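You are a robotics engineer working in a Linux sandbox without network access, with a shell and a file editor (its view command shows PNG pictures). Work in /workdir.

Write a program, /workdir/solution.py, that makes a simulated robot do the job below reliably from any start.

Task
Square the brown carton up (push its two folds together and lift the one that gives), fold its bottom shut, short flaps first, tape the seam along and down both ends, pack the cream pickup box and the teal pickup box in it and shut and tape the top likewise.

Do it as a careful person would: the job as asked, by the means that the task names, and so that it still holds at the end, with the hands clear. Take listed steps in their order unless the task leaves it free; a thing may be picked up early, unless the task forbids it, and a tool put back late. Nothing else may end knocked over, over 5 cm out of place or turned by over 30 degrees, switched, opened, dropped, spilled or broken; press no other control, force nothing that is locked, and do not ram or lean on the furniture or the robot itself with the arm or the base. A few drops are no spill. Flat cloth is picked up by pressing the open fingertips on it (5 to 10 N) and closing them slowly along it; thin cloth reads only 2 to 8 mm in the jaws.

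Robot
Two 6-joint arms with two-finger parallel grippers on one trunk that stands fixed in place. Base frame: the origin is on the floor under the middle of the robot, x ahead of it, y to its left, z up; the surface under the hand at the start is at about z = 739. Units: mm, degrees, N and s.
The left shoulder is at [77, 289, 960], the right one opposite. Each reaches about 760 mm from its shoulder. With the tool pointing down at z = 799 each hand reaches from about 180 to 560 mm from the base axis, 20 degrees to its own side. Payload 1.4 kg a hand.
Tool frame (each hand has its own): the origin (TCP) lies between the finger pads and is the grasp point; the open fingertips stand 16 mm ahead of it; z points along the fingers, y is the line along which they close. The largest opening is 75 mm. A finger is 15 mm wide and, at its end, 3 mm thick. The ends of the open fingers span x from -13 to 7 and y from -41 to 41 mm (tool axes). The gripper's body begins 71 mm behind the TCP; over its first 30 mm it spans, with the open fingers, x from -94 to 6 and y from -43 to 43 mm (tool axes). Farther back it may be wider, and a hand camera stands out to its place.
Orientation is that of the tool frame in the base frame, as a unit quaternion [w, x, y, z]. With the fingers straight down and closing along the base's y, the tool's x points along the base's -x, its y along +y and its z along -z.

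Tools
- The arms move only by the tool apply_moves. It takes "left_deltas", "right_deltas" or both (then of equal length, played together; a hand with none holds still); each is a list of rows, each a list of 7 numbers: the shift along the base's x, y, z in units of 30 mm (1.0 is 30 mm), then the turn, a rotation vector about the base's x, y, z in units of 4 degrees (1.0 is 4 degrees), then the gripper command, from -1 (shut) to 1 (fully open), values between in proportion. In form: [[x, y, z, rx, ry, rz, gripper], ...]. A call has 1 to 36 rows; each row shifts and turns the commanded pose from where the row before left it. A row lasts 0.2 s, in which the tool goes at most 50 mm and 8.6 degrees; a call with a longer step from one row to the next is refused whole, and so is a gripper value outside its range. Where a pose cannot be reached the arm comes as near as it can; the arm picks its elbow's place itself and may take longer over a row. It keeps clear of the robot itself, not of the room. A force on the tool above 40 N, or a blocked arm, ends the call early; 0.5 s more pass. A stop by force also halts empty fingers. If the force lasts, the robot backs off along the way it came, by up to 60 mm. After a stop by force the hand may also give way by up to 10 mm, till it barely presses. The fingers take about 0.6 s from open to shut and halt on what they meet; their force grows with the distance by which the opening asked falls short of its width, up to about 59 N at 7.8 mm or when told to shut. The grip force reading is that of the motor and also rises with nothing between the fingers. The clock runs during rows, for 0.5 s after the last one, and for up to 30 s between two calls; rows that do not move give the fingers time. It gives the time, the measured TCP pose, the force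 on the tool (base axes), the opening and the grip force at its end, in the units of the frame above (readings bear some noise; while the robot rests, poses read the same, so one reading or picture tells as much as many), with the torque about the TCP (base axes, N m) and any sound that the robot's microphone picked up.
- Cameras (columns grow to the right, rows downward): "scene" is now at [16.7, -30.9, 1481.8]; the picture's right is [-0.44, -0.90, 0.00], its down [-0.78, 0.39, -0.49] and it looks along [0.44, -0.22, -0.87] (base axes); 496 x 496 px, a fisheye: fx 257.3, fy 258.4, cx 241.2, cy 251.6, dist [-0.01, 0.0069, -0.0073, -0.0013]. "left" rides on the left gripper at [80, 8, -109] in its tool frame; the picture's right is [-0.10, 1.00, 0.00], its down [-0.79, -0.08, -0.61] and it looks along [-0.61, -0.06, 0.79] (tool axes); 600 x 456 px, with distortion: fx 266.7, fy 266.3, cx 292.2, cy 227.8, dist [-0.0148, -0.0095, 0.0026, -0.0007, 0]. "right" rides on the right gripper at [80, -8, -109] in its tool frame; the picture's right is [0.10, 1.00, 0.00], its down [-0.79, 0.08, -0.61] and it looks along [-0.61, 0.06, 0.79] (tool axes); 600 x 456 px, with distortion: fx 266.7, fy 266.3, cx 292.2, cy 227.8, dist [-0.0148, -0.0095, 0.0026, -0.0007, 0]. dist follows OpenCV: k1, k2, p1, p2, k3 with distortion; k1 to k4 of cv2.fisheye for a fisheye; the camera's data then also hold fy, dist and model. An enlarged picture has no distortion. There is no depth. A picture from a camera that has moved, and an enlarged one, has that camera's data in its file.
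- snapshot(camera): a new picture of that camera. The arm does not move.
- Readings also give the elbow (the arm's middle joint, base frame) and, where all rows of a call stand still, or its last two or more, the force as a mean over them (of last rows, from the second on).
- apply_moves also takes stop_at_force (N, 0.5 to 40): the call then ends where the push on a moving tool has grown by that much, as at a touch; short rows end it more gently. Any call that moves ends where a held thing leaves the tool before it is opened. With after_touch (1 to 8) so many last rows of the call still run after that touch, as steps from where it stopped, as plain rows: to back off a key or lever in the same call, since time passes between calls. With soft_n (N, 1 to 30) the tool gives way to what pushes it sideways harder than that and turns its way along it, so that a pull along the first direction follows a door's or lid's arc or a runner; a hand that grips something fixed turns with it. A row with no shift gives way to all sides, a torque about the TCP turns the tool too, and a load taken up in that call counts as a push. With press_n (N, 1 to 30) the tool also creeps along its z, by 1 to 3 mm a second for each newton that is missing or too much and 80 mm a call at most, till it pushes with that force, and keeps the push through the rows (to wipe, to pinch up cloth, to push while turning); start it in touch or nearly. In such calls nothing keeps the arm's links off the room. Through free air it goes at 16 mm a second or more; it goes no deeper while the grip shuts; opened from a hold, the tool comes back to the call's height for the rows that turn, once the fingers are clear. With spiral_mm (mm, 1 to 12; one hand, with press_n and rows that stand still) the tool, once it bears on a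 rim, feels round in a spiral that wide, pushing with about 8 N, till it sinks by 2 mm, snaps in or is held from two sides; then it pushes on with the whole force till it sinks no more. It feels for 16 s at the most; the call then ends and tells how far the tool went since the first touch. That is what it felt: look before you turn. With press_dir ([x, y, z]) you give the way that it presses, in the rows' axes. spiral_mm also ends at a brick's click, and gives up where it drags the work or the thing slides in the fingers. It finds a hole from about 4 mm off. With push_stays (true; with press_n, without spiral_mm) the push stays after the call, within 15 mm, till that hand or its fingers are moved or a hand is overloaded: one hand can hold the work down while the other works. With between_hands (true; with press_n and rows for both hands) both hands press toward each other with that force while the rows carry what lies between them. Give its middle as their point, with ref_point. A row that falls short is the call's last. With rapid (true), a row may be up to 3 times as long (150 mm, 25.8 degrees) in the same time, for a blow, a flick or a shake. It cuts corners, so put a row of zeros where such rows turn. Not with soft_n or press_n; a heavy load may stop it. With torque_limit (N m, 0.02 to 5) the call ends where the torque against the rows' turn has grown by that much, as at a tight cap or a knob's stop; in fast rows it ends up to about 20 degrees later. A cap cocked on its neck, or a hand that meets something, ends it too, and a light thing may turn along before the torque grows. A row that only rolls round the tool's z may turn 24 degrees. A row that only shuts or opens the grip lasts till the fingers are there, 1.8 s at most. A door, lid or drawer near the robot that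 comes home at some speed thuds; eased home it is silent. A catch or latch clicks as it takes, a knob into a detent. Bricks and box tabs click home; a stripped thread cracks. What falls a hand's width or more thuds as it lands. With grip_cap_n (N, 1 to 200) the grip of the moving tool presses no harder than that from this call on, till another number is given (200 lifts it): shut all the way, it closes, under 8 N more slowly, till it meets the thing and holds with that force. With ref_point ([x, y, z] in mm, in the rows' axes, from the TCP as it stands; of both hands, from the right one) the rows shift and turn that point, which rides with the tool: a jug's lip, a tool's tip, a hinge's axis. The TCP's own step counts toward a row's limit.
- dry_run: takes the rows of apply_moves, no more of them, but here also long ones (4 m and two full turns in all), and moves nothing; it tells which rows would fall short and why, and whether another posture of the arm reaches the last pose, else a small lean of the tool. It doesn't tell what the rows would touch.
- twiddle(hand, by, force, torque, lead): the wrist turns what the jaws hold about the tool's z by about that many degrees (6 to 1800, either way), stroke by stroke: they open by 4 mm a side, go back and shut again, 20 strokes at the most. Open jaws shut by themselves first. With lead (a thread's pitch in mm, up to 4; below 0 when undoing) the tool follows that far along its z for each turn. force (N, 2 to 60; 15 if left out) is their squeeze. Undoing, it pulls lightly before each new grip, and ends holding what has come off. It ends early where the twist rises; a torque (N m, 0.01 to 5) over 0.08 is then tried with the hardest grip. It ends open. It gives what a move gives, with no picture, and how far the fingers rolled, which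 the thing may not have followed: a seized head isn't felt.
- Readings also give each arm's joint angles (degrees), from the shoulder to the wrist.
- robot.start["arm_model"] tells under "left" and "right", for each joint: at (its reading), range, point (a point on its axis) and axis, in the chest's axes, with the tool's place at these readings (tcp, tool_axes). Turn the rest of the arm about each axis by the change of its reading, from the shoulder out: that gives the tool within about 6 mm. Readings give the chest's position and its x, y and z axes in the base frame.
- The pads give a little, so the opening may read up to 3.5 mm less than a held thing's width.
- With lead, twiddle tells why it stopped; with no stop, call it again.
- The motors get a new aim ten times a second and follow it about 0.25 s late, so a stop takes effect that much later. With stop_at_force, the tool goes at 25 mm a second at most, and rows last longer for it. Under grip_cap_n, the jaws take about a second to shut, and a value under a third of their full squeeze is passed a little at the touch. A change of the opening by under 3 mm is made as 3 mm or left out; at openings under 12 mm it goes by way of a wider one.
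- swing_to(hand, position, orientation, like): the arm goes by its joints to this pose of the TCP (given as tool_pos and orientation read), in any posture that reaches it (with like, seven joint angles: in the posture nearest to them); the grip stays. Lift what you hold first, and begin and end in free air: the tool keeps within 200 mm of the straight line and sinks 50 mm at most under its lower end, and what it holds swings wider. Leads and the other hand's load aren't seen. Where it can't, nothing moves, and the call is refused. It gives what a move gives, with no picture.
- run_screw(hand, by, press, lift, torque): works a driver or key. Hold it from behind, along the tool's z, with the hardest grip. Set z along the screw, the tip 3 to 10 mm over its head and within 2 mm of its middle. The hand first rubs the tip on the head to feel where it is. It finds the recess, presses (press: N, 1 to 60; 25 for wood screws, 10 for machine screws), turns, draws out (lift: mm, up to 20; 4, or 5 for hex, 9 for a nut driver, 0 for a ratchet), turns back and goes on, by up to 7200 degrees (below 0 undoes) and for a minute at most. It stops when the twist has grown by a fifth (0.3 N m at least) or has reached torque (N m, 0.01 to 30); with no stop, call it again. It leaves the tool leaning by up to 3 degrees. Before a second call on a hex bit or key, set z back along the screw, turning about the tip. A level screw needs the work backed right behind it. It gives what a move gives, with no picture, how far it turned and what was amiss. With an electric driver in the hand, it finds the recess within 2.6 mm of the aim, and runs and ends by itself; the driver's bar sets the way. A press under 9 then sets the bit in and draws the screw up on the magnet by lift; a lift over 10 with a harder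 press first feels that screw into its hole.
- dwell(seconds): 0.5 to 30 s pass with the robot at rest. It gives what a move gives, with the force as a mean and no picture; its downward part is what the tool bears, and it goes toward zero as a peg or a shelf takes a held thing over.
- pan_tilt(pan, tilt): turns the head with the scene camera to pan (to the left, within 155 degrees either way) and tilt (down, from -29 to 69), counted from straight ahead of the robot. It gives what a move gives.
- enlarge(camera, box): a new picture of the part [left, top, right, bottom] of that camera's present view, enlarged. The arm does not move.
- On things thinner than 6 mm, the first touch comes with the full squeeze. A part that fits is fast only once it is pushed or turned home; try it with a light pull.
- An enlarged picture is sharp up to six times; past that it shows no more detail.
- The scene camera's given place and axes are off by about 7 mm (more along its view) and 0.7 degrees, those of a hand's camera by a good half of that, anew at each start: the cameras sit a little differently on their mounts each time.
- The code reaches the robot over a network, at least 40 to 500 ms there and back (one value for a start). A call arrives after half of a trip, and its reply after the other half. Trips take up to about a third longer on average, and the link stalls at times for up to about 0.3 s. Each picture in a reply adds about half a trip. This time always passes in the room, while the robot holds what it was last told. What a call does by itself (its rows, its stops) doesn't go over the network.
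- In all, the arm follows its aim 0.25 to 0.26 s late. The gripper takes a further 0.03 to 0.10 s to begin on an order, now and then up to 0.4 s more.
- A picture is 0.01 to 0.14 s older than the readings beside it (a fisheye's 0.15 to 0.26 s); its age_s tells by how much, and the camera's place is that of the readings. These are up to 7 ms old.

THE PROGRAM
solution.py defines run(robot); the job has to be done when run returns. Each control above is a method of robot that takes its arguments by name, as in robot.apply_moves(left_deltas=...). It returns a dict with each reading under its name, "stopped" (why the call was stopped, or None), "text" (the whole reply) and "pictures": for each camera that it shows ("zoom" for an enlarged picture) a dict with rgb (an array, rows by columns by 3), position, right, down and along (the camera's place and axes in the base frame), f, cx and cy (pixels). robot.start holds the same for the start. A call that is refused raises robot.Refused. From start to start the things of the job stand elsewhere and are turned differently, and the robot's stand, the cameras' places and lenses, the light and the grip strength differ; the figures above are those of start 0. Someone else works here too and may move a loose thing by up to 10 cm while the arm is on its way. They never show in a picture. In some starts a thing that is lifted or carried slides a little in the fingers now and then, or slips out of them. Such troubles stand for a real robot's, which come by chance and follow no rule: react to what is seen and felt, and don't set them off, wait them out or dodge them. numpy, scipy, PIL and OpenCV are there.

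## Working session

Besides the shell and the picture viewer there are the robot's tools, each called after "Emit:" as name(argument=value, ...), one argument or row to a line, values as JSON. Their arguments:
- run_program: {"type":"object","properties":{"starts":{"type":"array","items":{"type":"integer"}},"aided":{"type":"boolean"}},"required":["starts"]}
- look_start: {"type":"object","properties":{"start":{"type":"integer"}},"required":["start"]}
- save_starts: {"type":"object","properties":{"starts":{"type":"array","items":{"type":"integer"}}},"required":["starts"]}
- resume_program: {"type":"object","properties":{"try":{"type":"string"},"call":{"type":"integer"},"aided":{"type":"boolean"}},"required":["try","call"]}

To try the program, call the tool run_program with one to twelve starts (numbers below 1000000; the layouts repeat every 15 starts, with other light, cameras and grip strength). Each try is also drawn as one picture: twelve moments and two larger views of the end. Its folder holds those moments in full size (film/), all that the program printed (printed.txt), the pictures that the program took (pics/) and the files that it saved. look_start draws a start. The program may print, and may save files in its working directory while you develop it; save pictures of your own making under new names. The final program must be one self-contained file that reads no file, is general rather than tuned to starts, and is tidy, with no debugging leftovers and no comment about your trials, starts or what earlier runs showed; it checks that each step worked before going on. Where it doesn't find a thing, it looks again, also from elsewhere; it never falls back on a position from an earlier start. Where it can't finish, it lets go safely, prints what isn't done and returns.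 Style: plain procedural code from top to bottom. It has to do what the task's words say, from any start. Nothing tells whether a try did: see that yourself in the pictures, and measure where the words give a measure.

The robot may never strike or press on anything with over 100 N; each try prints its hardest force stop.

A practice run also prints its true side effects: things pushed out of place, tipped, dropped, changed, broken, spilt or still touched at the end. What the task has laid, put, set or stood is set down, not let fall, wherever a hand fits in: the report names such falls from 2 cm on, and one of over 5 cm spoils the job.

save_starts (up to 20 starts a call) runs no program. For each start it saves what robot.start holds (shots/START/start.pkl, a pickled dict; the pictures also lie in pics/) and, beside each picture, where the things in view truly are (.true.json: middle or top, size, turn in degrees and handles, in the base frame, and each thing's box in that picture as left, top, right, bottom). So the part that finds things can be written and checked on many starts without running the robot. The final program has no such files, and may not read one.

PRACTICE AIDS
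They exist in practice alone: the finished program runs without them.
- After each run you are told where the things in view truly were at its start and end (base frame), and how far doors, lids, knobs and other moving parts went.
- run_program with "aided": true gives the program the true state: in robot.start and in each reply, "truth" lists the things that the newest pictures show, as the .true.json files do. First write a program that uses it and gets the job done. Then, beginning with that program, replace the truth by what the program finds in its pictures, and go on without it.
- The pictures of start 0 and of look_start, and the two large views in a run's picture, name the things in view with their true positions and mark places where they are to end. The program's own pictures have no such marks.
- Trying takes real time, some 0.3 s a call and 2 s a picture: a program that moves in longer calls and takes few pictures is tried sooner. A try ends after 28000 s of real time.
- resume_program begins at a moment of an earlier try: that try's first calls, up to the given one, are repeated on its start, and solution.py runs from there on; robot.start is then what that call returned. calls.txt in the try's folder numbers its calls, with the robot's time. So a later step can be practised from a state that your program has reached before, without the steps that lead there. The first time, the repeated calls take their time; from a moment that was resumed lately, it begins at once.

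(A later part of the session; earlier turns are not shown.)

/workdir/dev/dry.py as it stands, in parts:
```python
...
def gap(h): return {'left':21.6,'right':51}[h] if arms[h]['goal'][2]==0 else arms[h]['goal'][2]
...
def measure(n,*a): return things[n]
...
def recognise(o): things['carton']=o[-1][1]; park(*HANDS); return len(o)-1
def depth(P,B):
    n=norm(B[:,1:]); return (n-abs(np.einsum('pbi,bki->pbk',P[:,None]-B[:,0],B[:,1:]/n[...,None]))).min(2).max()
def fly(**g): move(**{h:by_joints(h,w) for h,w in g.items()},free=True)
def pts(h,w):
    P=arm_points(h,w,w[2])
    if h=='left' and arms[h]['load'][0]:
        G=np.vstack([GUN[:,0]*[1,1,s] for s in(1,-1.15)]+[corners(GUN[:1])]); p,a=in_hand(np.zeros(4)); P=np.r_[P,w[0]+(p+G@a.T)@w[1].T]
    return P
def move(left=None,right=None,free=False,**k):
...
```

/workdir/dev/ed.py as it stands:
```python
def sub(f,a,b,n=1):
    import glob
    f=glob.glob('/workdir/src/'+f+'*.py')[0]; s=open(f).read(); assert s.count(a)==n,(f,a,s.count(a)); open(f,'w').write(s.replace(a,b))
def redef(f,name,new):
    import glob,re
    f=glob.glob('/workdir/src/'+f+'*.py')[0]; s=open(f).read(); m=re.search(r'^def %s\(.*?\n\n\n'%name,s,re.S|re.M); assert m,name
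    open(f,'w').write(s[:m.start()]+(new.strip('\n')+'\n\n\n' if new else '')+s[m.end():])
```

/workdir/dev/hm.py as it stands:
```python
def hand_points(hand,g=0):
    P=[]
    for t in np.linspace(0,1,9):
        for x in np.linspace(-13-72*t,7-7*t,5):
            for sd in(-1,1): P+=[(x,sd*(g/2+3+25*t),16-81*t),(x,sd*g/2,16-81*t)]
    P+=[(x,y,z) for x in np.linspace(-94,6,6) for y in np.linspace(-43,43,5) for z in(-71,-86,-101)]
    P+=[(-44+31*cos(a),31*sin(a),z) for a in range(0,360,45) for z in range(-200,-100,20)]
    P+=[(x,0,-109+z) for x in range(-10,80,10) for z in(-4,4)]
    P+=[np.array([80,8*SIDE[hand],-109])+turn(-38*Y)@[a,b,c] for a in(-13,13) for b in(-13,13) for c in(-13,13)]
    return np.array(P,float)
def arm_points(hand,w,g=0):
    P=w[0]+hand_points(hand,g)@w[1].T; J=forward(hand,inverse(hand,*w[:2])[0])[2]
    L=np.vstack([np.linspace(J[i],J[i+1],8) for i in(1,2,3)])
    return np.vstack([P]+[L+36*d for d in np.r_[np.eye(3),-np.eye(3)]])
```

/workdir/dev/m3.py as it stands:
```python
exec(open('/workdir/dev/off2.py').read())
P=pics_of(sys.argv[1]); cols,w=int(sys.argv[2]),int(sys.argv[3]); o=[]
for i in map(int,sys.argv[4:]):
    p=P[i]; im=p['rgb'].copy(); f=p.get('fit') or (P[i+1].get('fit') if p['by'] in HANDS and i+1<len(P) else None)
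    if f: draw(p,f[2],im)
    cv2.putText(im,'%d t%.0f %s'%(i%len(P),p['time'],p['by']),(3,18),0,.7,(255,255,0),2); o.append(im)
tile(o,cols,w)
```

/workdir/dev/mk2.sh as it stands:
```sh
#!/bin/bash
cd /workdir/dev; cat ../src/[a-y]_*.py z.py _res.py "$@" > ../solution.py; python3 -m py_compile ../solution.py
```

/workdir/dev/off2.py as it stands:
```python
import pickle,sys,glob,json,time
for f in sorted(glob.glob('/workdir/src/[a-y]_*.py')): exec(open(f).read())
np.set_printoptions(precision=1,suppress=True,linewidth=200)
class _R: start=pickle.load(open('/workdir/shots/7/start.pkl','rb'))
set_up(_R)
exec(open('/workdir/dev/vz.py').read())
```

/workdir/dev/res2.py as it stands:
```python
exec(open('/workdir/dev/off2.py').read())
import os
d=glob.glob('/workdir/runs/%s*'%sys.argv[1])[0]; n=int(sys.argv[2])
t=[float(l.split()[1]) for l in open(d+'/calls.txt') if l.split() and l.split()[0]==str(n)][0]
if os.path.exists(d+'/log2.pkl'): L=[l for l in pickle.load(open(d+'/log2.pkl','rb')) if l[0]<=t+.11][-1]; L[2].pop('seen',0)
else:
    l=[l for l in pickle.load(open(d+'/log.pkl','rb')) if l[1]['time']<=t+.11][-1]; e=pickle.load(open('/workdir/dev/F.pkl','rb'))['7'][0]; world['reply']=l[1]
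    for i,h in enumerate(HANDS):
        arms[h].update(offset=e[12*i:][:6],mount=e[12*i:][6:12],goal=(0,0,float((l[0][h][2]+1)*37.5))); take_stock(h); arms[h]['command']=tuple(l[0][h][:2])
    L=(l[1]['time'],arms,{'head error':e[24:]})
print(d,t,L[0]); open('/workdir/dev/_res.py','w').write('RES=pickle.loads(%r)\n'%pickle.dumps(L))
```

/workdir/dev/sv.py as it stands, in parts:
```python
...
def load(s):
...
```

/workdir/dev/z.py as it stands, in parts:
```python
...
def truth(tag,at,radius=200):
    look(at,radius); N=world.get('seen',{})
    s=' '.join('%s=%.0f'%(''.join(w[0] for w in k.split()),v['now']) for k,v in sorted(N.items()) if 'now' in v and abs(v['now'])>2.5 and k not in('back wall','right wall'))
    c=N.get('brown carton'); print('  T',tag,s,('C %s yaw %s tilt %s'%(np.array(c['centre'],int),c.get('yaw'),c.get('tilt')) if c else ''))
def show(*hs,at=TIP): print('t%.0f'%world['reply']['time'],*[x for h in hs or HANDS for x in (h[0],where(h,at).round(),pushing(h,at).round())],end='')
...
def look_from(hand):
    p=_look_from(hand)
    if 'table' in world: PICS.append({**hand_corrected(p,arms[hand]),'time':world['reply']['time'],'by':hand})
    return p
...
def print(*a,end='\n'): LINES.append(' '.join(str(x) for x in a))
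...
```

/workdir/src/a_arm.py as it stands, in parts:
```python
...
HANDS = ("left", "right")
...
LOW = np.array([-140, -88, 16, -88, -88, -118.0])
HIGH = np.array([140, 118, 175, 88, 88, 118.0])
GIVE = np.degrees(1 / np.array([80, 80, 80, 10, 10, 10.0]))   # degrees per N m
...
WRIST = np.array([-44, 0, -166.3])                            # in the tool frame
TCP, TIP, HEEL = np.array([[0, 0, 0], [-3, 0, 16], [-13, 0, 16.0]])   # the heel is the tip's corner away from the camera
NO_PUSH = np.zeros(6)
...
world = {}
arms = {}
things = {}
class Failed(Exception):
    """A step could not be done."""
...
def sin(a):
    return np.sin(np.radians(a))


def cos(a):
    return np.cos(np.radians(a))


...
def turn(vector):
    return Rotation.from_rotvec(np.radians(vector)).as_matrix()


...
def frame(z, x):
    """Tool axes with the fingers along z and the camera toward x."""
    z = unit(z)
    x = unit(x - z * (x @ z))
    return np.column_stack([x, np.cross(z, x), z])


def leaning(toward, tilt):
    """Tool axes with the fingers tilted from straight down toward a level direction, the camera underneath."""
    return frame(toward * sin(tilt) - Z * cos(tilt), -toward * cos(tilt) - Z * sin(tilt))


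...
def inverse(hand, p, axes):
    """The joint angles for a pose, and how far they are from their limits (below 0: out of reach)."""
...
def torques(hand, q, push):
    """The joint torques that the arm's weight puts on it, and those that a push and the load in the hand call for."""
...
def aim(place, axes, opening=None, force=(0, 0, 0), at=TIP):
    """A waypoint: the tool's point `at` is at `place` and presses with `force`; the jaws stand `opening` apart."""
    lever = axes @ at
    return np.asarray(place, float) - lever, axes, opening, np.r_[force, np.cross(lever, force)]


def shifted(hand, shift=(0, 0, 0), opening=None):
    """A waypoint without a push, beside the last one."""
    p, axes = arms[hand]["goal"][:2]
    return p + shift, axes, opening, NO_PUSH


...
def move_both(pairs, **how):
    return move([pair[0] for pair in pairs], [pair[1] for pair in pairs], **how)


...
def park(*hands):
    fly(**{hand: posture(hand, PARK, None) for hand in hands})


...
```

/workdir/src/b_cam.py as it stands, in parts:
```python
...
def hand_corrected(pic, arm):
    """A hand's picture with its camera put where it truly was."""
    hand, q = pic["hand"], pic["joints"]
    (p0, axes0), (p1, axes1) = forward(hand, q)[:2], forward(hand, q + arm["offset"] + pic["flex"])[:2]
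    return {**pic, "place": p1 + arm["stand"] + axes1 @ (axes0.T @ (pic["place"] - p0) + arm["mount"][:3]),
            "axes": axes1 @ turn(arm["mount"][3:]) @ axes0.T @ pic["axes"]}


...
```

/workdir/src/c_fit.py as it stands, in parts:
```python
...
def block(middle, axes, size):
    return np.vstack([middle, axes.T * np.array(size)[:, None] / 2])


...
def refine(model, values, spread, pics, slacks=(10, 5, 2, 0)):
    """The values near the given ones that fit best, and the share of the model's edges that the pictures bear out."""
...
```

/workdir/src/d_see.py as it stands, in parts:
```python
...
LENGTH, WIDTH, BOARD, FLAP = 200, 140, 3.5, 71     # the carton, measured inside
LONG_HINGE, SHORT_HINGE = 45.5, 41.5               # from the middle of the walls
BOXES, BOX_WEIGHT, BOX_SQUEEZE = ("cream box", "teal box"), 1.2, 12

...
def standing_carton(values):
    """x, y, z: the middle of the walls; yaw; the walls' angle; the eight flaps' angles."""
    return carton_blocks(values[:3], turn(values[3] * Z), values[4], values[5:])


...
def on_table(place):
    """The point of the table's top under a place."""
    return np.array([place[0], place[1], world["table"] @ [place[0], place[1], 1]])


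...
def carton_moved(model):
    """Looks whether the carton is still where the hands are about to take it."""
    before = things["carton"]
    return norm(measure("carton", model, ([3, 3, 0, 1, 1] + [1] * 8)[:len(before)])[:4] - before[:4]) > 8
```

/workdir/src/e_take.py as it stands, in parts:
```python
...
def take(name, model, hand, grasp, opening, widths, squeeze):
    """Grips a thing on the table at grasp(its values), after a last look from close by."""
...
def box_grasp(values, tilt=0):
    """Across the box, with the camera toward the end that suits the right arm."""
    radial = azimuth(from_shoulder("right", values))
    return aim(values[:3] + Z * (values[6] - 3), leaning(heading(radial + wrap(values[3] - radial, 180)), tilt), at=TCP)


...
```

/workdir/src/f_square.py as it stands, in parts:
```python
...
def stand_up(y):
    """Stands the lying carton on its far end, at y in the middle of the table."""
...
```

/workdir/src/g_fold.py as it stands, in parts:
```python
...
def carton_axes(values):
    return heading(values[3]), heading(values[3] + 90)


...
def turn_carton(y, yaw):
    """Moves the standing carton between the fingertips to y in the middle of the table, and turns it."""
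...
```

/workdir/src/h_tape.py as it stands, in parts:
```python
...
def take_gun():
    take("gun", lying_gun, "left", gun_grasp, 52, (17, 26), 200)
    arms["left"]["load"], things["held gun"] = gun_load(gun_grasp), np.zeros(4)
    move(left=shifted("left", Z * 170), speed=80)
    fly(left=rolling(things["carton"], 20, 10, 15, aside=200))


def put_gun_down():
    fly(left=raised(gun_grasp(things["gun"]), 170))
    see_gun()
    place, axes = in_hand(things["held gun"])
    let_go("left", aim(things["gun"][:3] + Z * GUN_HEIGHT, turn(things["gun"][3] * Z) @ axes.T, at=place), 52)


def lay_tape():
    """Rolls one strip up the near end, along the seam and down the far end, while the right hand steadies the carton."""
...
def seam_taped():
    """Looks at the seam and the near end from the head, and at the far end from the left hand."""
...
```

```bash
cd /workdir/dev; cat > t8.py <<'E'
exec(open('dry.py').read())
def qc(h,w):
    q,m=inverse(h,*w[:2]); qq=q+GIVE*torques(h,q,w[3])[1]; return qq,min(m,(qq-LOW).min(),(HIGH-qq).min())
def g(x,phi,p0,lean,xs):
    inward=-Y; d=X*cos(p0+phi)-Z*sin(p0+phi); A=frame(d*cos(lean)+inward*sin(lean),inward*xs)
    return aim([x,103.5,735+116.5*cos(phi)+73.5*sin(phi)+4],A,50,inward*12,np.array([7 if xs>0 else -13,0,16.]))
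for x0,x1 in ((350,350),(390,370)):
 for lean,xs in ((35,1),(50,1),(65,1),(55,-1),(70,-1)):
  for p0 in (5,20,30):
    o=[]
    for phi in (0,45,90):
        w=g(x0+(x1-x0)*phi/90,phi,p0,lean,xs); q,m=qc('left',w); P=pts('left',w)
        o.append('m%.0f b%.0f %s'%(m,-depth(P[:-1],block([50,0,850],np.eye(3),(200,900,130))[None]),q.round().astype(int) if phi!=45 else ''))
    print(x0,lean,xs,p0,*o)
E
python3 t8.py
```

```text
350 35 1 5 m-50 b-26 [ -19   65  166 -138  -27  -91] m16 b9  m16 b9 [ -12   26  126   23  -43 -102]
350 35 1 20 m-19 b0 [ -18   41  170 -107  -28  -96] m16 b9  m18 b9 [ -11   35  112   44  -46 -100]
350 35 1 30 m5 b9 [-18  24 169 -80 -30 -98] m16 b9  m19 b9 [-11  42 103  57 -47 -99]
350 50 1 5 m-36 b9 [  -9   59  160 -124  -49  -91] m20 b9  m21 b9 [ -7  34 129  16 -56 -97]
350 50 1 20 m-11 b9 [ -9  44 162 -99 -49 -93] m21 b9  m21 b9 [ -7  40 118  36 -57 -97]
350 50 1 30 m9 b9 [ -9  33 162 -79 -50 -94] m21 b9  m22 b9 [ -7  45 111  49 -57 -96]
350 65 1 5 m-23 b9 [  -5   55  150 -111  -65  -90] m22 b9  m21 b9 [ -4  43 129   8 -67 -95]
350 65 1 20 m-2 b9 [ -5  47 152 -90 -65 -92] m22 b9  m20 b9 [ -4  47 121  28 -68 -94]
350 65 1 30 m13 b9 [ -5  41 151 -75 -65 -92] m21 b9  m20 b9 [ -4  50 116  40 -68 -94]
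350 55 -1 5 m-53 b-34 [ -25   67  167 -141  -42   88] m14 b9  m25 b9 [-15  23 128  13 -63  69]
350 55 -1 20 m-25 b-2 [ -24   43  171 -113  -44   81] m26 b9  m22 b9 [-13  32 114  34 -66  71]
350 55 -1 30 m0 b9 [-23  25 170 -88 -45  78] m30 b9  m20 b9 [-13  40 104  48 -68  72]
350 70 -1 5 m-42 b0 [ -13   61  162 -130  -66   88] m16 b9  m13 b9 [ -9  29 132   3 -75  70]
350 70 -1 20 m-19 b7 [ -12   45  165 -107  -67   83] m17 b9  m11 b9 [ -9  36 121  24 -77  71]
350 70 -1 30 m-1 b9 [-12  34 165 -89 -67  80] m15 b9  m10 b9 [ -9  41 113  38 -78  72]
390 35 1 5 m-35 b9 [ -16   57  159 -123  -30  -91] m18 b9  m17 b9 [ -12   29  121   26  -43 -101]
390 35 1 20 m-5 b9 [-16  37 162 -93 -31 -95] m17 b9  m18 b9 [ -11   39  107   47  -46 -100]
390 35 1 30 m14 b9 [-15  25 160 -71 -32 -97] m17 b9  m19 b9 [-10  46  97  60 -47 -99]
390 50 1 5 m-24 b9 [  -8   54  152 -112  -50  -91] m22 b9  m21 b9 [ -7  36 123  19 -56 -97]
390 50 1 20 m0 b9 [ -8  42 154 -88 -50 -93] m22 b9  m22 b9 [ -7  43 112  40 -57 -96]
390 50 1 30 m18 b9 [ -8  34 153 -70 -51 -94] m21 b9  m22 b9 [ -7  48 104  52 -57 -96]
390 65 1 5 m-13 b9 [  -5   54  142 -101  -65  -90] m22 b9  m21 b9 [ -4  45 123  12 -67 -94]
390 65 1 20 m7 b9 [ -5  47 143 -81 -65 -91] m22 b9  m20 b9 [ -4  49 116  31 -68 -94]
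390 65 1 30 m21 b9 [ -5  42 142 -67 -66 -92] m21 b9  m20 b9 [ -4  52 110  44 -68 -94]
390 55 -1 5 m-38 b4 [ -21   58  160 -126  -46   88] m21 b9  m25 b9 [-14  26 123  16 -63  70]
390 55 -1 20 m-11 b9 [-20  38 163 -99 -47  83] m32 b9  m22 b9 [-13  36 108  38 -66  72]
390 55 -1 30 m10 b9 [-19  25 162 -78 -49  79] m30 b9  m21 b9 [-12  43  98  52 -67  73]
390 70 -1 5 m-28 b9 [ -11   55  154 -116  -68   88] m18 b9  m12 b9 [ -9  32 127   7 -76  71]
390 70 -1 20 m-7 b9 [-11  42 156 -95 -68  84] m16 b9  m11 b9 [ -9  39 115  28 -77  72]
390 70 -1 30 m10 b9 [-11  33 156 -78 -69  81] m15 b9  m10 b9 [ -8  44 106  42 -78  74]
```

```bash
cd /workdir/dev; cat > ../src/i_pack.py <<'E'
# ---------------------------------------------------------------- turning the carton over and packing it

def tipping(values, angle, out=0, up=0, squeeze=0, back=0):
    """Both hands' open fingertips at the end walls of the carton, which is tipped forward by an angle."""
    along, across = carton_axes(values)
    middle = on_table(values) + Z * ((LONG_HINGE + FLAP) * cos(angle) + (WIDTH / 2 + BOARD) * sin(angle) + up)
    grip = []
    for inward in (-along, along):
        axes = frame(inward - turn((35 + angle) * along) @ across, inward)
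        grip.append(aim(middle - inward * (LENGTH / 2 + BOARD + out) - axes[:, 2] * back, axes, 50, inward * squeeze, TOE))
    return grip


def lay_down():
    """Lays the carton on its side, with the taped end away from the robot."""
    for _ in range(4):
        turn_carton(0, 90)
        values = things["carton"]
        fly(**dict(zip(HANDS, tipping(values, 20, 70, 30))))
        if carton_moved(standing_carton):
            continue
        move_both([tipping(values, 0, 15)])
        move_both([tipping(values, 0, 0, 0, squeeze) for squeeze in (2, 6, 13)], speed=40)
        move_both([tipping(values, angle, 0, 6, 13) for angle in range(0, 91, 10)], speed=60, rate=25)
        move_both([tipping(values, 90, 0, 0, 10), tipping(values, 90), tipping(values, 90, 20), tipping(values, 70, 40, back=90)], speed=100)
        if recognise([(standing_carton, values), (lying_carton, np.r_[on_table(values), values[3] - 180, 90])]):
            return
    raise Failed("the carton could not be laid on its side")


def packing(values, box, side, roll, aside, up=0):
    """The held box in or over one side of the carton, rolled so that the hand leans away from that side's wall.

    The boxes go toward the left hand's end, which leaves the other short flap room to be creased.
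    """
    along, across = carton_axes(values)
    floor = on_table(values) + along * 22 + Z * 2 * BOARD
    height = (box[6] - 3) * cos(roll) + box[5] / 2 * sin(roll) + up
    return aim(floor + side * across * aside + Z * height, turn(side * roll * along) @ leaning(along, PACKING_TILT), at=TCP)


def box_packed(name, side):
    """Looks into the carton from the right hand."""
    values, box = things["carton"], things[name]
    along, across = carton_axes(values)
    pic = hand_corrected(look_from("right"), arms["right"])
    pic["arms"] += list(standing_carton(values))
    expected = np.r_[on_table(values) + along * 22 + side * across * 34 + Z * 2 * BOARD, values[3], box[4:]]
    found, share = refine(pickup_box, expected, [8, 8, 1, 6, 0, 0, 0], [pic])
    print("packed", expected, found, share)
    return share > 0.25


def pack(name, side, roll, aside):
    """Sets a box down on the carton's bottom."""
    for _ in range(4):
        take(name, pickup_box, "right", lambda values: box_grasp(values, PACKING_TILT), 75, (44, 58), BOX_SQUEEZE)
        arms["right"]["load"] = BOX_WEIGHT, TCP
        values, box = measure("carton", standing_carton, [3, 3, 0, 1, 1] + [2] * 4 + [0] * 4), things[name]
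        move(right=[shifted("right", Z * 190), packing(values, box, side, 0, 8, 175)], speed=120)
        if gap("right") < 25:
            continue
        way_in = [packing(values, box, side, roll * s, aside * t, up) for s, t, up in ((0, 0.3, 150), (0.6, 0.5, 85), (1, 0.9, 30), (1, 1, 0))]
        move(right=way_in, speed=50)
        arms["right"]["load"] = 0, TCP
        move(right=[shifted("right")] * 2 + [shifted("right", opening=box[5] + 7)] * 4)
        move(right=way_in[::-1], speed=60, grip_cap_n=200)
        if box_packed(name, side):
            move(right=shifted("right", Z * 25))
            park("right")
            return
        raise Failed("the %s could not be packed" % name)


E
cat > e.py <<'E'
from ed import *
sub('a','''TCP, TIP, HEEL = np.array([[0, 0, 0], [-3, 0, 16], [-13, 0, 16.0]])   # the heel is the tip's corner away from the camera''',
'''TCP, TIP = np.array([[0, 0, 0], [-3, 0, 16.0]])
TOE, HEEL = TIP + 10 * X, TIP - 10 * X                        # the tip's corners toward and away from the camera''')
sub('d','BOXES, BOX_WEIGHT, BOX_SQUEEZE = ("cream box", "teal box"), 1.2, 12','BOXES, BOX_WEIGHT, BOX_SQUEEZE, PACKING_TILT = ("cream box", "teal box"), 1.2, 12, 12')
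E
python3 e.py; python3 res2.py 061 226; cat > f10.py <<'E'
def main(robot):
    resume(robot); take_gun(); lay_tape(); park('right'); put_gun_down(); print(seam_taped()); world['taped ends']=1
    lay_down(); stand_up(0); turn_carton(0,90); pack('cream box',-1,18,29); pack('teal box',1,14,24)
_see_gun=see_gun
def see_gun(): _see_gun(); print('gun',things['held gun'])
E
cat > t4.py <<'E'
exec(open('dry.py').read())
things['carton']=np.r_[min(390,world['middle']),60,735+116.5,34,90.,93,93,90,90,np.zeros(4)]
resume=truth=see_gun=lambda *a:0
look=look_from=hand_corrected=tape_seen=box_packed=lambda *a:True
exec(open(sys.argv[2]).read()); main(0)
E
python3 t4.py 410 f10.py | sort -u;  python3 t4.py 350 f10.py | sort -u; ./mk2.sh f10.py
```

```text
/workdir/runs/061_start12 418.9 417.6
True
[('main', 2), ('lay_tape', 84)] {'arms': (6, 0)}
[('main', 3), ('lay_down', 25)] {'left reach': (3, (3, array([  9.,  48.,  74.,  87., -39., -70.])))}
[('main', 3), ('pack', 69)] {'right reach': (0, (0, array([ 44.,  48.,  42.,  80.,   8., -39.])))}
[('recognise', 11)] {'left reach': (2, (0, array([  9.,  45.,  74.,  86., -36., -66.])))}
[('recognise', 11)] {'right carton': (1, 0)}
gun [0. 0. 0. 0.]
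True
[('main', 2), ('lay_tape', 84)] {'arms': (6, 0)}
[('main', 2), ('put_gun_down', 75), ('let_go', 27)] {'left leaflet': (35, 0)}
[('main', 2), ('put_gun_down', 75), ('let_go', 28)] {'left leaflet': (42, 0)}
[('main', 2), ('take_gun', 67)] {'left leaflet': (9, 0)}
[('main', 3), ('lay_down', 22)] {'right reach': (1, (0, array([  9.,  29., 172., -83.,  31., 101.])))}
[('main', 3), ('lay_down', 23)] {'right reach': (2, (2, array([ 16.,  29., 170., -86.,  34., 103.])))}
[('main', 3), ('lay_down', 24)] {'right reach': (1, (0, array([ 16.,  28., 170., -85.,  34., 103.])))}
[('main', 3), ('stand_up', 108), ('raise_near_end', 96)] {'right beam': (23, 0)}
[('recognise', 11)] {'right carton': (5, 0)}
gun [0. 0. 0. 0.]
```

```bash
cd /workdir/dev; cat > e.py <<'E'
from ed import *
sub('i','tipping(values, 70, 40, back=90)','tipping(values, 45, 70, 10)')
sub('i',', squeeze=0, back=0)',', squeeze=0)')
sub('i',' - axes[:, 2] * back','')
sub('i','(35 + angle)','(39 + angle)')
sub('i','tipping(values, 20, 70, 30)','tipping(values, 25, 70, 30)')
E
python3 e.py; python3 t4.py 410 f10.py | sort -u; ./mk2.sh f10.py
```

```text
True
[('main', 2), ('lay_tape', 84)] {'arms': (6, 0)}
[('main', 3), ('lay_down', 24)] {'left reach': (1, (9, array([ -9.,  64.,  72.,  85., -51., -88.])))}
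[('main', 3), ('lay_down', 25)] {'left reach': (2, (2, array([ -3.,  65.,  71.,  86., -42., -86.])))}
[('main', 3), ('pack', 69)] {'right reach': (0, (0, array([ 44.,  48.,  42.,  80.,   8., -39.])))}
[('recognise', 11)] {'right carton': (1, 0)}
gun [0. 0. 0. 0.]
```

Emit:
resume_program(
  try="061_start12",
  call=226,
  aided=true,
)

```text
start 12: the program ran to its end; ended at 622 s after 77 calls; force stops 0; side effects: none; picture: runs/062_start12/film.png
truly, at the start (base frame, mm): brown carton middle [443.0, 45.0, 736.0], turned -7.0 degrees; cream pickup box middle [455.0, -342.0, 752.0], turned -180.0 degrees; brown carton inside top [438.0, 6.0, 808.0], turned -7.0 degrees; teal pickup box middle [573.0, -234.0, 752.0], turned 100.0 degrees; brown carton left wall middle [413.0, 49.0, 743.0], turned to 2.0 degrees (shut 90.0, open 0.0); brown carton left top flap middle [423.0, 125.0, 743.0], turned to 0.0 degrees (shut 90.0, open 0.0); brown carton front top flap middle [453.0, 126.0, 736.0], turned to 0.0 degrees (shut 90.0, open 0.0); brown carton left bottom flap middle [404.0, -28.0, 743.0], turned to 0.0 degrees (shut 90.0, open 0.0); brown carton front bottom flap middle [433.0, -36.0, 736.0], turned to 0.0 degrees (shut 90.0, open 0.0); brown carton back wall middle [582.0, 28.0, 745.0], turned to 178.0 degrees (shut 90.0, open 0.0); brown carton back top flap middle [592.0, 108.0, 745.0], turned to 0.0 degrees (shut 90.0, open 0.0); brown carton back bottom flap middle [572.0, -53.0, 745.0], turned to 0.0 degrees (shut 90.0, open 0.0); red tape gun middle [519.0, 301.0, 764.0], turned -1.0 degrees; brown carton right bottom flap middle [602.0, -53.0, 739.0], turned to -0.0 degrees (shut 90.0, open 0.0); green jack plug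 middle [592.0, -498.0, 777.0], turned -92.0 degrees; yellow jack plug middle [590.0, -558.0, 777.0], turned -92.0 degrees
truly, at the end (base frame, mm): brown carton middle [323.0, 5.0, 851.0], turned -93.0 degrees; cream pickup box middle [455.0, -342.0, 752.0], turned -180.0 degrees; brown carton inside top [394.0, 1.0, 891.0], turned -93.0 degrees; teal pickup box middle [584.0, -251.0, 752.0], turned 101.0 degrees; brown carton left wall middle [400.0, 104.0, 851.0], turned to 90.7 degrees (shut 90.0, open 0.0); brown carton right wall middle [390.0, -100.0, 851.0], turned to 90.7 degrees (shut 90.0, open 0.0); brown carton left bottom flap middle [398.0, 68.0, 891.0], turned to 93.4 degrees (shut 90.0, open 0.0); brown carton right bottom flap middle [391.0, -64.0, 891.0], turned to 93.7 degrees (shut 90.0, open 0.0); red tape gun middle [570.0, 363.0, 764.0], turned -47.0 degrees; green jack plug middle [592.0, -498.0, 777.0], turned -92.0 degrees; brown carton left top flap middle [400.0, 103.0, 774.0], turned to 1.3 degrees (shut 90.0, open 0.0); brown carton right top flap middle [390.0, -99.0, 774.0], turned to 1.5 degrees (shut 90.0, open 0.0); yellow jack plug middle [590.0, -558.0, 777.0], turned -92.0 degrees; brown carton front bottom flap middle [358.0, 3.0, 896.0], turned to 90.5 degrees (shut 90.0, open 0.0); brown carton back bottom flap middle [431.0, 1.0, 896.0], turned to 90.5 degrees (shut 90.0, open 0.0); brown carton back wall middle [466.0, -1.0, 851.0], turned to 89.3 degrees (shut 90.0, open 0.0)
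truly, parts that move: brown carton left wall turns from 90 (shut) to 0 (open) degrees: 2 at the start, 2 to 92.6 on the way, 90.7 at the end; brown carton left top flap turns from 90 (shut) to 0 (open) degrees: 0 at the start, 0 to 1.3 on the way, 1.3 at the end; brown carton front top flap turns from 90 (shut) to 0 (open) degrees: 0 at the start, -1.4 to 1.3 on the way, 1.1 at the end; brown carton left bottom flap turns from 90 (shut) to 0 (open) degrees: 0 at the start, 0 to 94.1 on the way, 93.4 at the end; brown carton front bottom flap turns from 90 (shut) to 0 (open) degrees: 0 at the start, 0 to 90.6 on the way, 90.5 at the end; brown carton back wall turns from 90 (shut) to 0 (open) degrees: 178 at the start, 87.4 to 178 on the way, 89.3 at the end; brown carton back top flap turns from 90 (shut) to 0 (open) degrees: 0 at the start, 0 to 4.3 on the way, 1.1 at the end; brown carton back bottom flap turns from 90 (shut) to 0 (open) degrees: 0 at the start, 0 to 90.6 on the way, 90.5 at the end
FAILED the carton could not be laid on its side
```

```bash
cd /workdir/dev; cut -c1-200 ../runs/062*/lines.txt
```

```text
t423 #0 lying_gun 486 415 723 -48 0.56 
gun [ 0.8  1.8 -3.5 -1.7]
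  !! heard: rip, rip, rip, rip, rip
gun [-0.8 -1.1  1.1  0.4]
  !! heard: rip, rip
  !! heard: snap
gun [ 5.5  2.9 -1.6 -0.1]
t504 #7 standing_ 390 57 845 30 91 88 92 86 83 3 -0 1 1 0.36 bbf=91 fbf=91 lbf=94 lw=91 rbf=95
t504 #8 standing_ 390 57 845 31 91 89 93 -5 57 4 0 1 1 0.36 bbf=91 fbf=91 lbf=94 lw=91 rbf=95
False
t512 #9 standing_ 390 57 845 31 91 89 92 -5 55 4 -0 1 2 0.36 bbf=91 fbf=91 lbf=94 lw=91 rbf=95
t526 #10 standing_ 385 2 845 91 91 89 92 -5 55 5 -0 -1 2 0.34 bbf=90 fbf=91 lbf=94 lw=91 rbf=95
t531 #11 standing_ 385 1 845 92 91 89 92 -6 55 5 -0 -1 2 0.34 bbf=90 fbf=91 lbf=94 lw=91 rbf=95
t548 #13 standing_ 387 1 845 90 90 82 93 5 67 -0 1 -1 2 0.45 bbf=90 fbf=91 lbf=94 lw=91 rbf=95
t554 #14 standing_ 387 2 845 90 90 83 93 5 67 0 0 -1 1 0.44 bbf=90 fbf=91 lbf=94 lw=91 rbf=95
t572 #16 standing_ 389 2 845 89 90 80 90 7 67 1 0 -1 2 0.44 bbf=90 fbf=91 lbf=94 lw=91 rbf=94
t578 #17 standing_ 389 2 845 89 90 80 91 7 67 0 0 -1 2 0.45 bbf=90 fbf=91 lbf=94 lw=91 rbf=94
t596 #19 standing_ 389 2 845 88 90 82 89 7 67 1 0 -1 3 0.44 bbf=90 fbf=91 lbf=94 lw=91 rbf=94
t602 #20 standing_ 389 2 845 88 90 82 89 7 67 1 0 -1 3 0.44 bbf=90 fbf=91 lbf=94 lw=91 rbf=94
t620 #22 standing_ 391 3 845 87 90 83 90 7 70 1 1 -1 2 0.44 bbf=90 fbf=90 lbf=93 lw=91 rbf=94
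FAILED the carton could not be laid on its side
```

```bash
cd /workdir/dev; python3 m3.py 062 3 420 8 11 12; cat lg2.py | head -20; python3 lg2.py 062 530 548;  python3 - <<'E'
import pickle,glob
for l in pickle.load(open(glob.glob('/workdir/runs/062*')[0]+'/log2.pkl','rb')):
    if 440<l[0]<482: print(l[0],[x for x in l[3]['text'].split('\n') if 'heard' in x],[ (k,v) for k,v in l[3].items() if 'sound' in k or 'heard' in k])
E
```

```text
exec(open('/workdir/dev/off2.py').read())
d=sorted(glob.glob('/workdir/runs/%s*'%sys.argv[1]))[-1]; t0,t1=map(float,sys.argv[2:4])
for t,a,w,r,*_ in pickle.load(open(d+'/log2.pkl','rb')):
    if t0<=t<=t1:
        arms.update(a); world['reply']=r
        print(t,*[x for h in (sys.argv[4:] or HANDS) for x in (h[0],where(h,TIP).round(),'err',(where(h)[0]-a[h]['goal'][0]).round(),'F',pushing(h).round(),gap(h))])
531.3 l [383. 183. 883.] err [-0.  1. -6.] F [-0. -0. -0.] 49.8 r [ 392. -176.  886.] err [-1.  2. -3.] F [-2. -2.  1.] 50.1
531.3 l [383. 183. 883.] err [-0.  0. -6.] F [ 0. -0. -0.] 49.8 r [ 392. -176.  886.] err [-1.  2. -3.] F [-2. -2.  1.] 50.1
533.9 l [386. 126. 841.] err [-1. -1.  1.] F [-1.  1. -0.] 49.8 r [ 392. -121.  839.] err [-2.  2. -2.] F [-1. -1. -0.] 50.1
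535.9 l [383. 111. 841.] err [-5. -1.  0.] F [  2. -14.  -1.] 49.8 r [ 390. -107.  838.] err [-3.  2. -3.] F [-1. 12. -2.] 50.1
541.1 l [378. 111. 805.] err [ 0. -1.  3.] F [ -0. -12.   0.] 49.8 r [ 384. -107.  801.] err [-0.  2. -2.] F [-1. 11.  1.] 50.1
544.4 l [381. 183. 866.] err [0. 0. 0.] F [-1.  0. -0.] 49.8 r [ 390. -177.  864.] err [-0.  2. -1.] F [-1. -1.  1.] 50.1
548.0 l [ 380.  369. 1017.] err [1. 1. 4.] F [ 1.  0. -3.] 49.8 r [ 380. -366. 1011.] err [ 1.  2. -2.] F [-0. -0.  1.] 50.1
548.0 l [ 380.  369. 1017.] err [1. 1. 4.] F [ 1.  0. -3.] 49.8 r [ 380. -366. 1011.] err [ 1.  2. -2.] F [-0. -0.  1.] 50.1
440.2 [] []
450.9 [] []
454.4 [] []
462.2 ['heard: rip, rip, rip, rip, rip'] [('heard', 'rip, rip, rip, rip, rip')]
468.3 [] []
474.1 ['heard: rip, rip'] [('heard', 'rip, rip')]
475.7 ['heard: snap'] [('heard', 'snap')]
476.9 [] []
480.4 [] []
```

View /workdir/m.png

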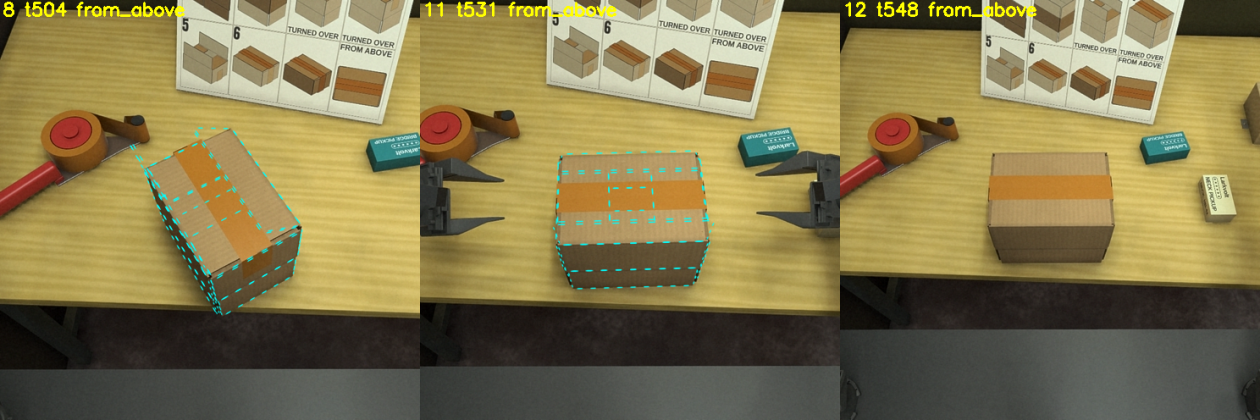

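```bash
cd /workdir/dev; ls ../runs/062*/film/; grep -n " 53[0-9]\.[0-9] s\| 50[0-9]\.[0-9] s" ../runs/062*/calls.txt
```

```text
00_387s.png
01_408s.png
02_432s.png
03_432s.png
04_462s.png
05_487s.png
06_515s.png
07_544s.png
08_573s.png
09_573s.png
10_605s.png
11_622s.png
256:256 500.6 s apply_moves
257:257 504.4 s apply_moves
258:258 504.5 s enlarge
259:259 506.9 s enlarge
268:268 531.3 s apply_moves
269:269 531.3 s enlarge
270:270 533.9 s apply_moves
271:271 535.9 s apply_moves
```

```bash
cd /workdir/dev; python3 res2.py 062 269; cat > f11.py <<'E'
def main(robot):
    resume(robot); world['taped ends']=1; things['carton'][5:9]=[93,93,90,90]; v=things['carton']
    move_both([tipping(v, 0, 15)])
    move_both([tipping(v, 0, 0, 0, squeeze) for squeeze in (2, 6, 13)], speed=40)
    for a,u,f in ((0,0,13),(0,8,13),(0,20,13),(10,20,13),(25,20,13),(45,20,13),(65,20,13),(90,20,13),(90,0,13)):
        move_both([tipping(v,a,0,u,f)],speed=40,rate=20); show(at=TOE); truth(str((a,u,f)),v[:3],150)
E
./mk2.sh f11.py
```

```text
/workdir/runs/062_start12 531.3 531.3
```

Emit:
resume_program(
  try="062_start12",
  call=269,
  aided=true,
)

```text
start 12: the program ran to its end; ended at 548 s after 20 calls; force stops 0; side effects: carton right is still touched; carton left is still touched; carton left top is still touched; picture: runs/063_start12/film.png
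truly, at the start (base frame, mm): brown carton middle [443.0, 45.0, 736.0], turned -7.0 degrees; cream pickup box middle [455.0, -342.0, 752.0], turned -180.0 degrees; brown carton inside top [438.0, 6.0, 808.0], turned -7.0 degrees; teal pickup box middle [573.0, -234.0, 752.0], turned 100.0 degrees; brown carton left wall middle [413.0, 49.0, 743.0], turned to 2.0 degrees (shut 90.0, open 0.0); brown carton left top flap middle [423.0, 125.0, 743.0], turned to 0.0 degrees (shut 90.0, open 0.0); brown carton front top flap middle [453.0, 126.0, 736.0], turned to 0.0 degrees (shut 90.0, open 0.0); brown carton left bottom flap middle [404.0, -28.0, 743.0], turned to 0.0 degrees (shut 90.0, open 0.0); brown carton front bottom flap middle [433.0, -36.0, 736.0], turned to 0.0 degrees (shut 90.0, open 0.0); brown carton back wall middle [582.0, 28.0, 745.0], turned to 178.0 degrees (shut 90.0, open 0.0); brown carton back top flap middle [592.0, 108.0, 745.0], turned to 0.0 degrees (shut 90.0, open 0.0); brown carton back bottom flap middle [572.0, -53.0, 745.0], turned to 0.0 degrees (shut 90.0, open 0.0); red tape gun middle [519.0, 301.0, 764.0], turned -1.0 degrees; brown carton right bottom flap middle [602.0, -53.0, 739.0], turned to -0.0 degrees (shut 90.0, open 0.0); green jack plug middle [592.0, -498.0, 777.0], turned -92.0 degrees; yellow jack plug middle [590.0, -558.0, 777.0], turned -92.0 degrees
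truly, at the end (base frame, mm): brown carton middle [364.0, -1.0, 855.0], turned -88.0 degrees; cream pickup box middle [455.0, -342.0, 752.0], turned -180.0 degrees; brown carton inside top [438.0, 1.0, 890.0], turned -88.0 degrees; teal pickup box middle [584.0, -251.0, 752.0], turned 101.0 degrees; brown carton left wall middle [433.0, 104.0, 851.0], turned to 90.7 degrees (shut 90.0, open 0.0); brown carton left bottom flap middle [436.0, 68.0, 890.0], turned to 93.4 degrees (shut 90.0, open 0.0); brown carton right bottom flap middle [440.0, -64.0, 890.0], turned to 94.4 degrees (shut 90.0, open 0.0); brown carton right wall middle [440.0, -100.0, 851.0], turned to 90.7 degrees (shut 90.0, open 0.0); brown carton left top flap middle [429.0, 103.0, 774.0], turned to 1.0 degrees (shut 90.0, open 0.0); brown carton back bottom flap middle [474.0, 4.0, 894.0], turned to 90.5 degrees (shut 90.0, open 0.0); brown carton front bottom flap middle [402.0, 0.0, 898.0], turned to 90.6 degrees (shut 90.0, open 0.0); brown carton right top flap middle [435.0, -100.0, 774.0], turned to 0.2 degrees (shut 90.0, open 0.0); brown carton back wall middle [508.0, 5.0, 847.0], turned to 89.3 degrees (shut 90.0, open 0.0); brown carton front top flap middle [359.0, -2.0, 773.0], turned to -1.5 degrees (shut 90.0, open 0.0); red tape gun middle [570.0, 363.0, 764.0], turned -47.0 degrees; carton leaflet middle [802.0, -54.0, 867.0], turned -103.0 degrees
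truly, parts that move: brown carton left wall turns from 90 (shut) to 0 (open) degrees: 2 at the start, 2 to 90.7 on the way, 90.7 at the end; brown carton left top flap turns from 90 (shut) to 0 (open) degrees: 0 at the start, 0 to 1.3 on the way, 1 at the end; brown carton front top flap turns from 90 (shut) to 0 (open) degrees: 0 at the start, -1.5 to 1.3 on the way, -1.5 at the end; brown carton left bottom flap turns from 90 (shut) to 0 (open) degrees: 0 at the start, 0 to 94.1 on the way, 93.4 at the end; brown carton front bottom flap turns from 90 (shut) to 0 (open) degrees: 0 at the start, 0 to 90.6 on the way, 90.6 at the end; brown carton back wall turns from 90 (shut) to 0 (open) degrees: 178 at the start, 89.3 to 178 on the way, 89.3 at the end; brown carton back top flap turns from 90 (shut) to 0 (open) degrees: 0 at the start, 0 to 0 on the way, 0 at the end; brown carton back bottom flap turns from 90 (shut) to 0 (open) degrees: 0 at the start, 0 to 90.6 on the way, 90.5 at the end
```

```bash
cd /workdir/dev; cut -c1-200 ../runs/063*/lines.txt | sed 's/bbf.*C /C /'; python3 m3.py 063 4 380 0 2 4 6
```

```text
t536 l [378. 104. 845.] [  0. -13.  -1.] r [ 383. -100.  842.] [-1. 12. -2.]
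  T (0, 0, 13) C [318  -1 851] yaw -89.0 tilt 90
t537 l [378. 104. 854.] [  1. -13.  -0.] r [ 385. -100.  852.] [-1. 12. -2.]
  T (0, 8, 13) C [318  -1 851] yaw -89.0 tilt 90
t538 l [378. 104. 866.] [  1. -14.  -0.] r [ 385. -100.  866.] [-1. 12. -2.]
  T (0, 20, 13) C [318  -1 851] yaw -89.0 tilt 90
t539 l [383. 104. 879.] [ -1. -12.   0.] r [ 387. -100.  874.] [-2. 11.  0.]
  T (10, 20, 13) C [319  -1 851] yaw -90.0 tilt 90
t541 l [382. 104. 885.] [ -1. -12.   1.] r [ 386. -100.  881.] [-3.  9.  2.]
  T (25, 20, 13) C [319   0 851] yaw -90.0 tilt 90
t542 l [381. 105. 884.] [ -0. -12.   1.] r [389. -99. 885.] [-3. 10.  0.]
  T (45, 20, 13) C [320   0 851] yaw -89.0 tilt 90
t544 l [397. 104. 891.] [ -1. -16.  -4.] r [402. -97. 893.] [-3. 14. -4.]
  T (65, 20, 13) C [333   1 851] yaw -90.0 tilt 90
t546 l [424. 104. 902.] [ -0. -21. -13.] r [431. -97. 904.] [ -2.  20. -14.]
  T (90, 20, 13) C [353   1 859] yaw -90.0 tilt 95
t548 l [437. 104. 902.] [  0. -23. -17.] r [443. -98. 905.] [ -1.  21. -17.]
  T (90, 0, 13) C [364   1 869] yaw -90.0 tilt 100
```

View /workdir/m.png

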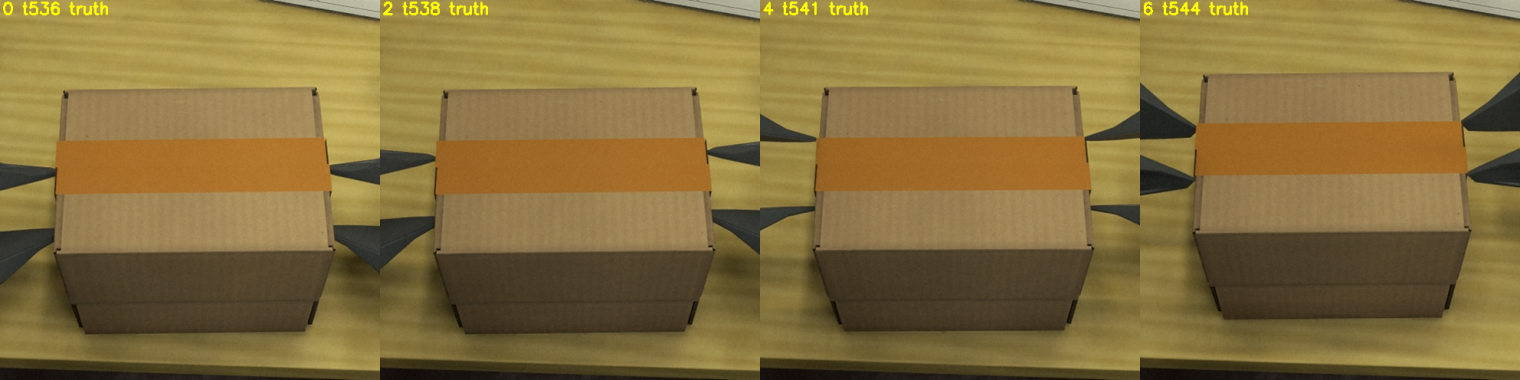

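```bash
cd /workdir/dev; cat > f11.py <<'E'
def g(v,lean,xs,op,out=0,up=0,F=0,tw=0):
    along,across=carton_axes(v); G=[]
    for inward in (-along,along):
        A=frame(inward*sin(lean)-turn(50*along)@across*cos(lean),inward*xs)@turn(tw*inward[1]*Z)
        G.append(aim(v[:3]+Z*up-inward*(103.5+out),A,op,inward*F,TOE if xs>0 else HEEL))
    return G
def main(robot):
    resume(robot); world['taped ends']=1; things['carton'][5:9]=[93,93,90,90]; v=things['carton']
    def test(lean,xs,op,F=13,tw=0):
        move_both([g(v,lean,xs,op,20,tw=tw)]*3); move_both([g(v,lean,xs,op,0,0,f,tw) for f in(2,6,F)]+[g(v,lean,xs,op,0,14,F,tw)],speed=40); truth(str((lean,xs,op,F,tw)),v[:3],150)
        move_both([g(v,lean,xs,op,0,0,F,tw),g(v,lean,xs,op,tw=tw),g(v,lean,xs,op,30,tw=tw)],speed=60)
    for a in ((45,1,40),(45,1,10),(45,1,0),(45,1,10),(45,1,75),(70,1,50),(82,1,50),(30,1,50),(45,1,0,13,-50)): test(*a)
    park(*HANDS); fly(**dict(zip(HANDS,g(v,65,-1,50,60,20))))
    for a in ((65,-1,50),(65,-1,0),(52,-1,50)): test(*a)
E
./mk2.sh f11.py
```

```text
(no output)
```

Emit:
resume_program(
  try="062_start12",
  call=269,
  aided=true,
)

```text
start 12: the program ran to its end; ended at 620 s after 50 calls; force stops 0; side effects: none; picture: runs/064_start12/film.png
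truly, at the start (base frame, mm): brown carton middle [443.0, 45.0, 736.0], turned -7.0 degrees; cream pickup box middle [455.0, -342.0, 752.0], turned -180.0 degrees; brown carton inside top [438.0, 6.0, 808.0], turned -7.0 degrees; teal pickup box middle [573.0, -234.0, 752.0], turned 100.0 degrees; brown carton left wall middle [413.0, 49.0, 743.0], turned to 2.0 degrees (shut 90.0, open 0.0); brown carton left top flap middle [423.0, 125.0, 743.0], turned to 0.0 degrees (shut 90.0, open 0.0); brown carton front top flap middle [453.0, 126.0, 736.0], turned to 0.0 degrees (shut 90.0, open 0.0); brown carton left bottom flap middle [404.0, -28.0, 743.0], turned to 0.0 degrees (shut 90.0, open 0.0); brown carton front bottom flap middle [433.0, -36.0, 736.0], turned to 0.0 degrees (shut 90.0, open 0.0); brown carton back wall middle [582.0, 28.0, 745.0], turned to 178.0 degrees (shut 90.0, open 0.0); brown carton back top flap middle [592.0, 108.0, 745.0], turned to 0.0 degrees (shut 90.0, open 0.0); brown carton back bottom flap middle [572.0, -53.0, 745.0], turned to 0.0 degrees (shut 90.0, open 0.0); red tape gun middle [519.0, 301.0, 764.0], turned -1.0 degrees; brown carton right bottom flap middle [602.0, -53.0, 739.0], turned to -0.0 degrees (shut 90.0, open 0.0); green jack plug middle [592.0, -498.0, 777.0], turned -92.0 degrees; yellow jack plug middle [590.0, -558.0, 777.0], turned -92.0 degrees
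truly, at the end (base frame, mm): brown carton middle [331.0, -1.0, 851.0], turned -89.0 degrees; cream pickup box middle [455.0, -342.0, 752.0], turned -180.0 degrees; brown carton inside top [402.0, 0.0, 891.0], turned -89.0 degrees; teal pickup box middle [584.0, -251.0, 752.0], turned 101.0 degrees; brown carton left wall middle [401.0, 103.0, 851.0], turned to 90.7 degrees (shut 90.0, open 0.0); brown carton right wall middle [404.0, -101.0, 851.0], turned to 90.7 degrees (shut 90.0, open 0.0); brown carton right top flap middle [404.0, -101.0, 774.0], turned to -0.0 degrees (shut 90.0, open 0.0); brown carton left bottom flap middle [402.0, 67.0, 891.0], turned to 93.5 degrees (shut 90.0, open 0.0); brown carton left top flap middle [401.0, 102.0, 774.0], turned to 1.2 degrees (shut 90.0, open 0.0); brown carton right bottom flap middle [403.0, -66.0, 891.0], turned to 93.6 degrees (shut 90.0, open 0.0); brown carton front bottom flap middle [366.0, -1.0, 896.0], turned to 90.5 degrees (shut 90.0, open 0.0); brown carton back bottom flap middle [439.0, 2.0, 896.0], turned to 90.5 degrees (shut 90.0, open 0.0); brown carton back wall middle [474.0, 3.0, 851.0], turned to 89.3 degrees (shut 90.0, open 0.0); brown carton front top flap middle [331.0, -1.0, 770.0], turned to 0.7 degrees (shut 90.0, open 0.0); brown carton back top flap middle [474.0, 3.0, 770.0], turned to 0.7 degrees (shut 90.0, open 0.0); red tape gun middle [570.0, 363.0, 764.0], turned -47.0 degrees
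truly, parts that move: brown carton left wall turns from 90 (shut) to 0 (open) degrees: 2 at the start, 2 to 90.7 on the way, 90.7 at the end; brown carton left top flap turns from 90 (shut) to 0 (open) degrees: 0 at the start, 0 to 1.3 on the way, 1.2 at the end; brown carton front top flap turns from 90 (shut) to 0 (open) degrees: 0 at the start, 0 to 1.5 on the way, 0.7 at the end; brown carton left bottom flap turns from 90 (shut) to 0 (open) degrees: 0 at the start, 0 to 93.9 on the way, 93.5 at the end; brown carton front bottom flap turns from 90 (shut) to 0 (open) degrees: 0 at the start, 0 to 90.6 on the way, 90.5 at the end; brown carton back wall turns from 90 (shut) to 0 (open) degrees: 178 at the start, 89.3 to 178 on the way, 89.3 at the end; brown carton back top flap turns from 90 (shut) to 0 (open) degrees: 0 at the start, 0 to 0.7 on the way, 0.7 at the end; brown carton back bottom flap turns from 90 (shut) to 0 (open) degrees: 0 at the start, 0 to 90.5 on the way, 90.5 at the end
```

```bash
cd /workdir/dev; cut -c1-200 ../runs/064*/lines.txt | sed 's/bbf.*C /C /'
```

```text
  T (45, 1, 40, 13, 0) C [318  -2 851] yaw -89.0 tilt 90
  T (45, 1, 10, 13, 0) C [319  -1 851] yaw -89.0 tilt 90
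  T (45, 1, 0, 13, 0) C [319   0 851] yaw -90.0 tilt 90
  T (45, 1, 10, 13, 0) C [320   0 851] yaw -90.0 tilt 90
  T (45, 1, 75, 13, 0) C [320  -1 851] yaw -89.0 tilt 90
  T (70, 1, 50, 13, 0) C [321  -1 864] yaw -89.0 tilt 90
  T (82, 1, 50, 13, 0) C [324  -1 864] yaw -89.0 tilt 90
  T (30, 1, 50, 13, 0) C [329  -1 851] yaw -89.0 tilt 90
  T (45, 1, 0, 13, -50) C [326   1 868] yaw -92.0 tilt 95
  T (65, -1, 50, 13, 0) C [330  -1 851] yaw -89.0 tilt 90
  T (65, -1, 0, 13, 0) C [330  -1 851] yaw -90.0 tilt 90
  T (52, -1, 50, 13, 0) C [331  -1 851] yaw -89.0 tilt 90
```

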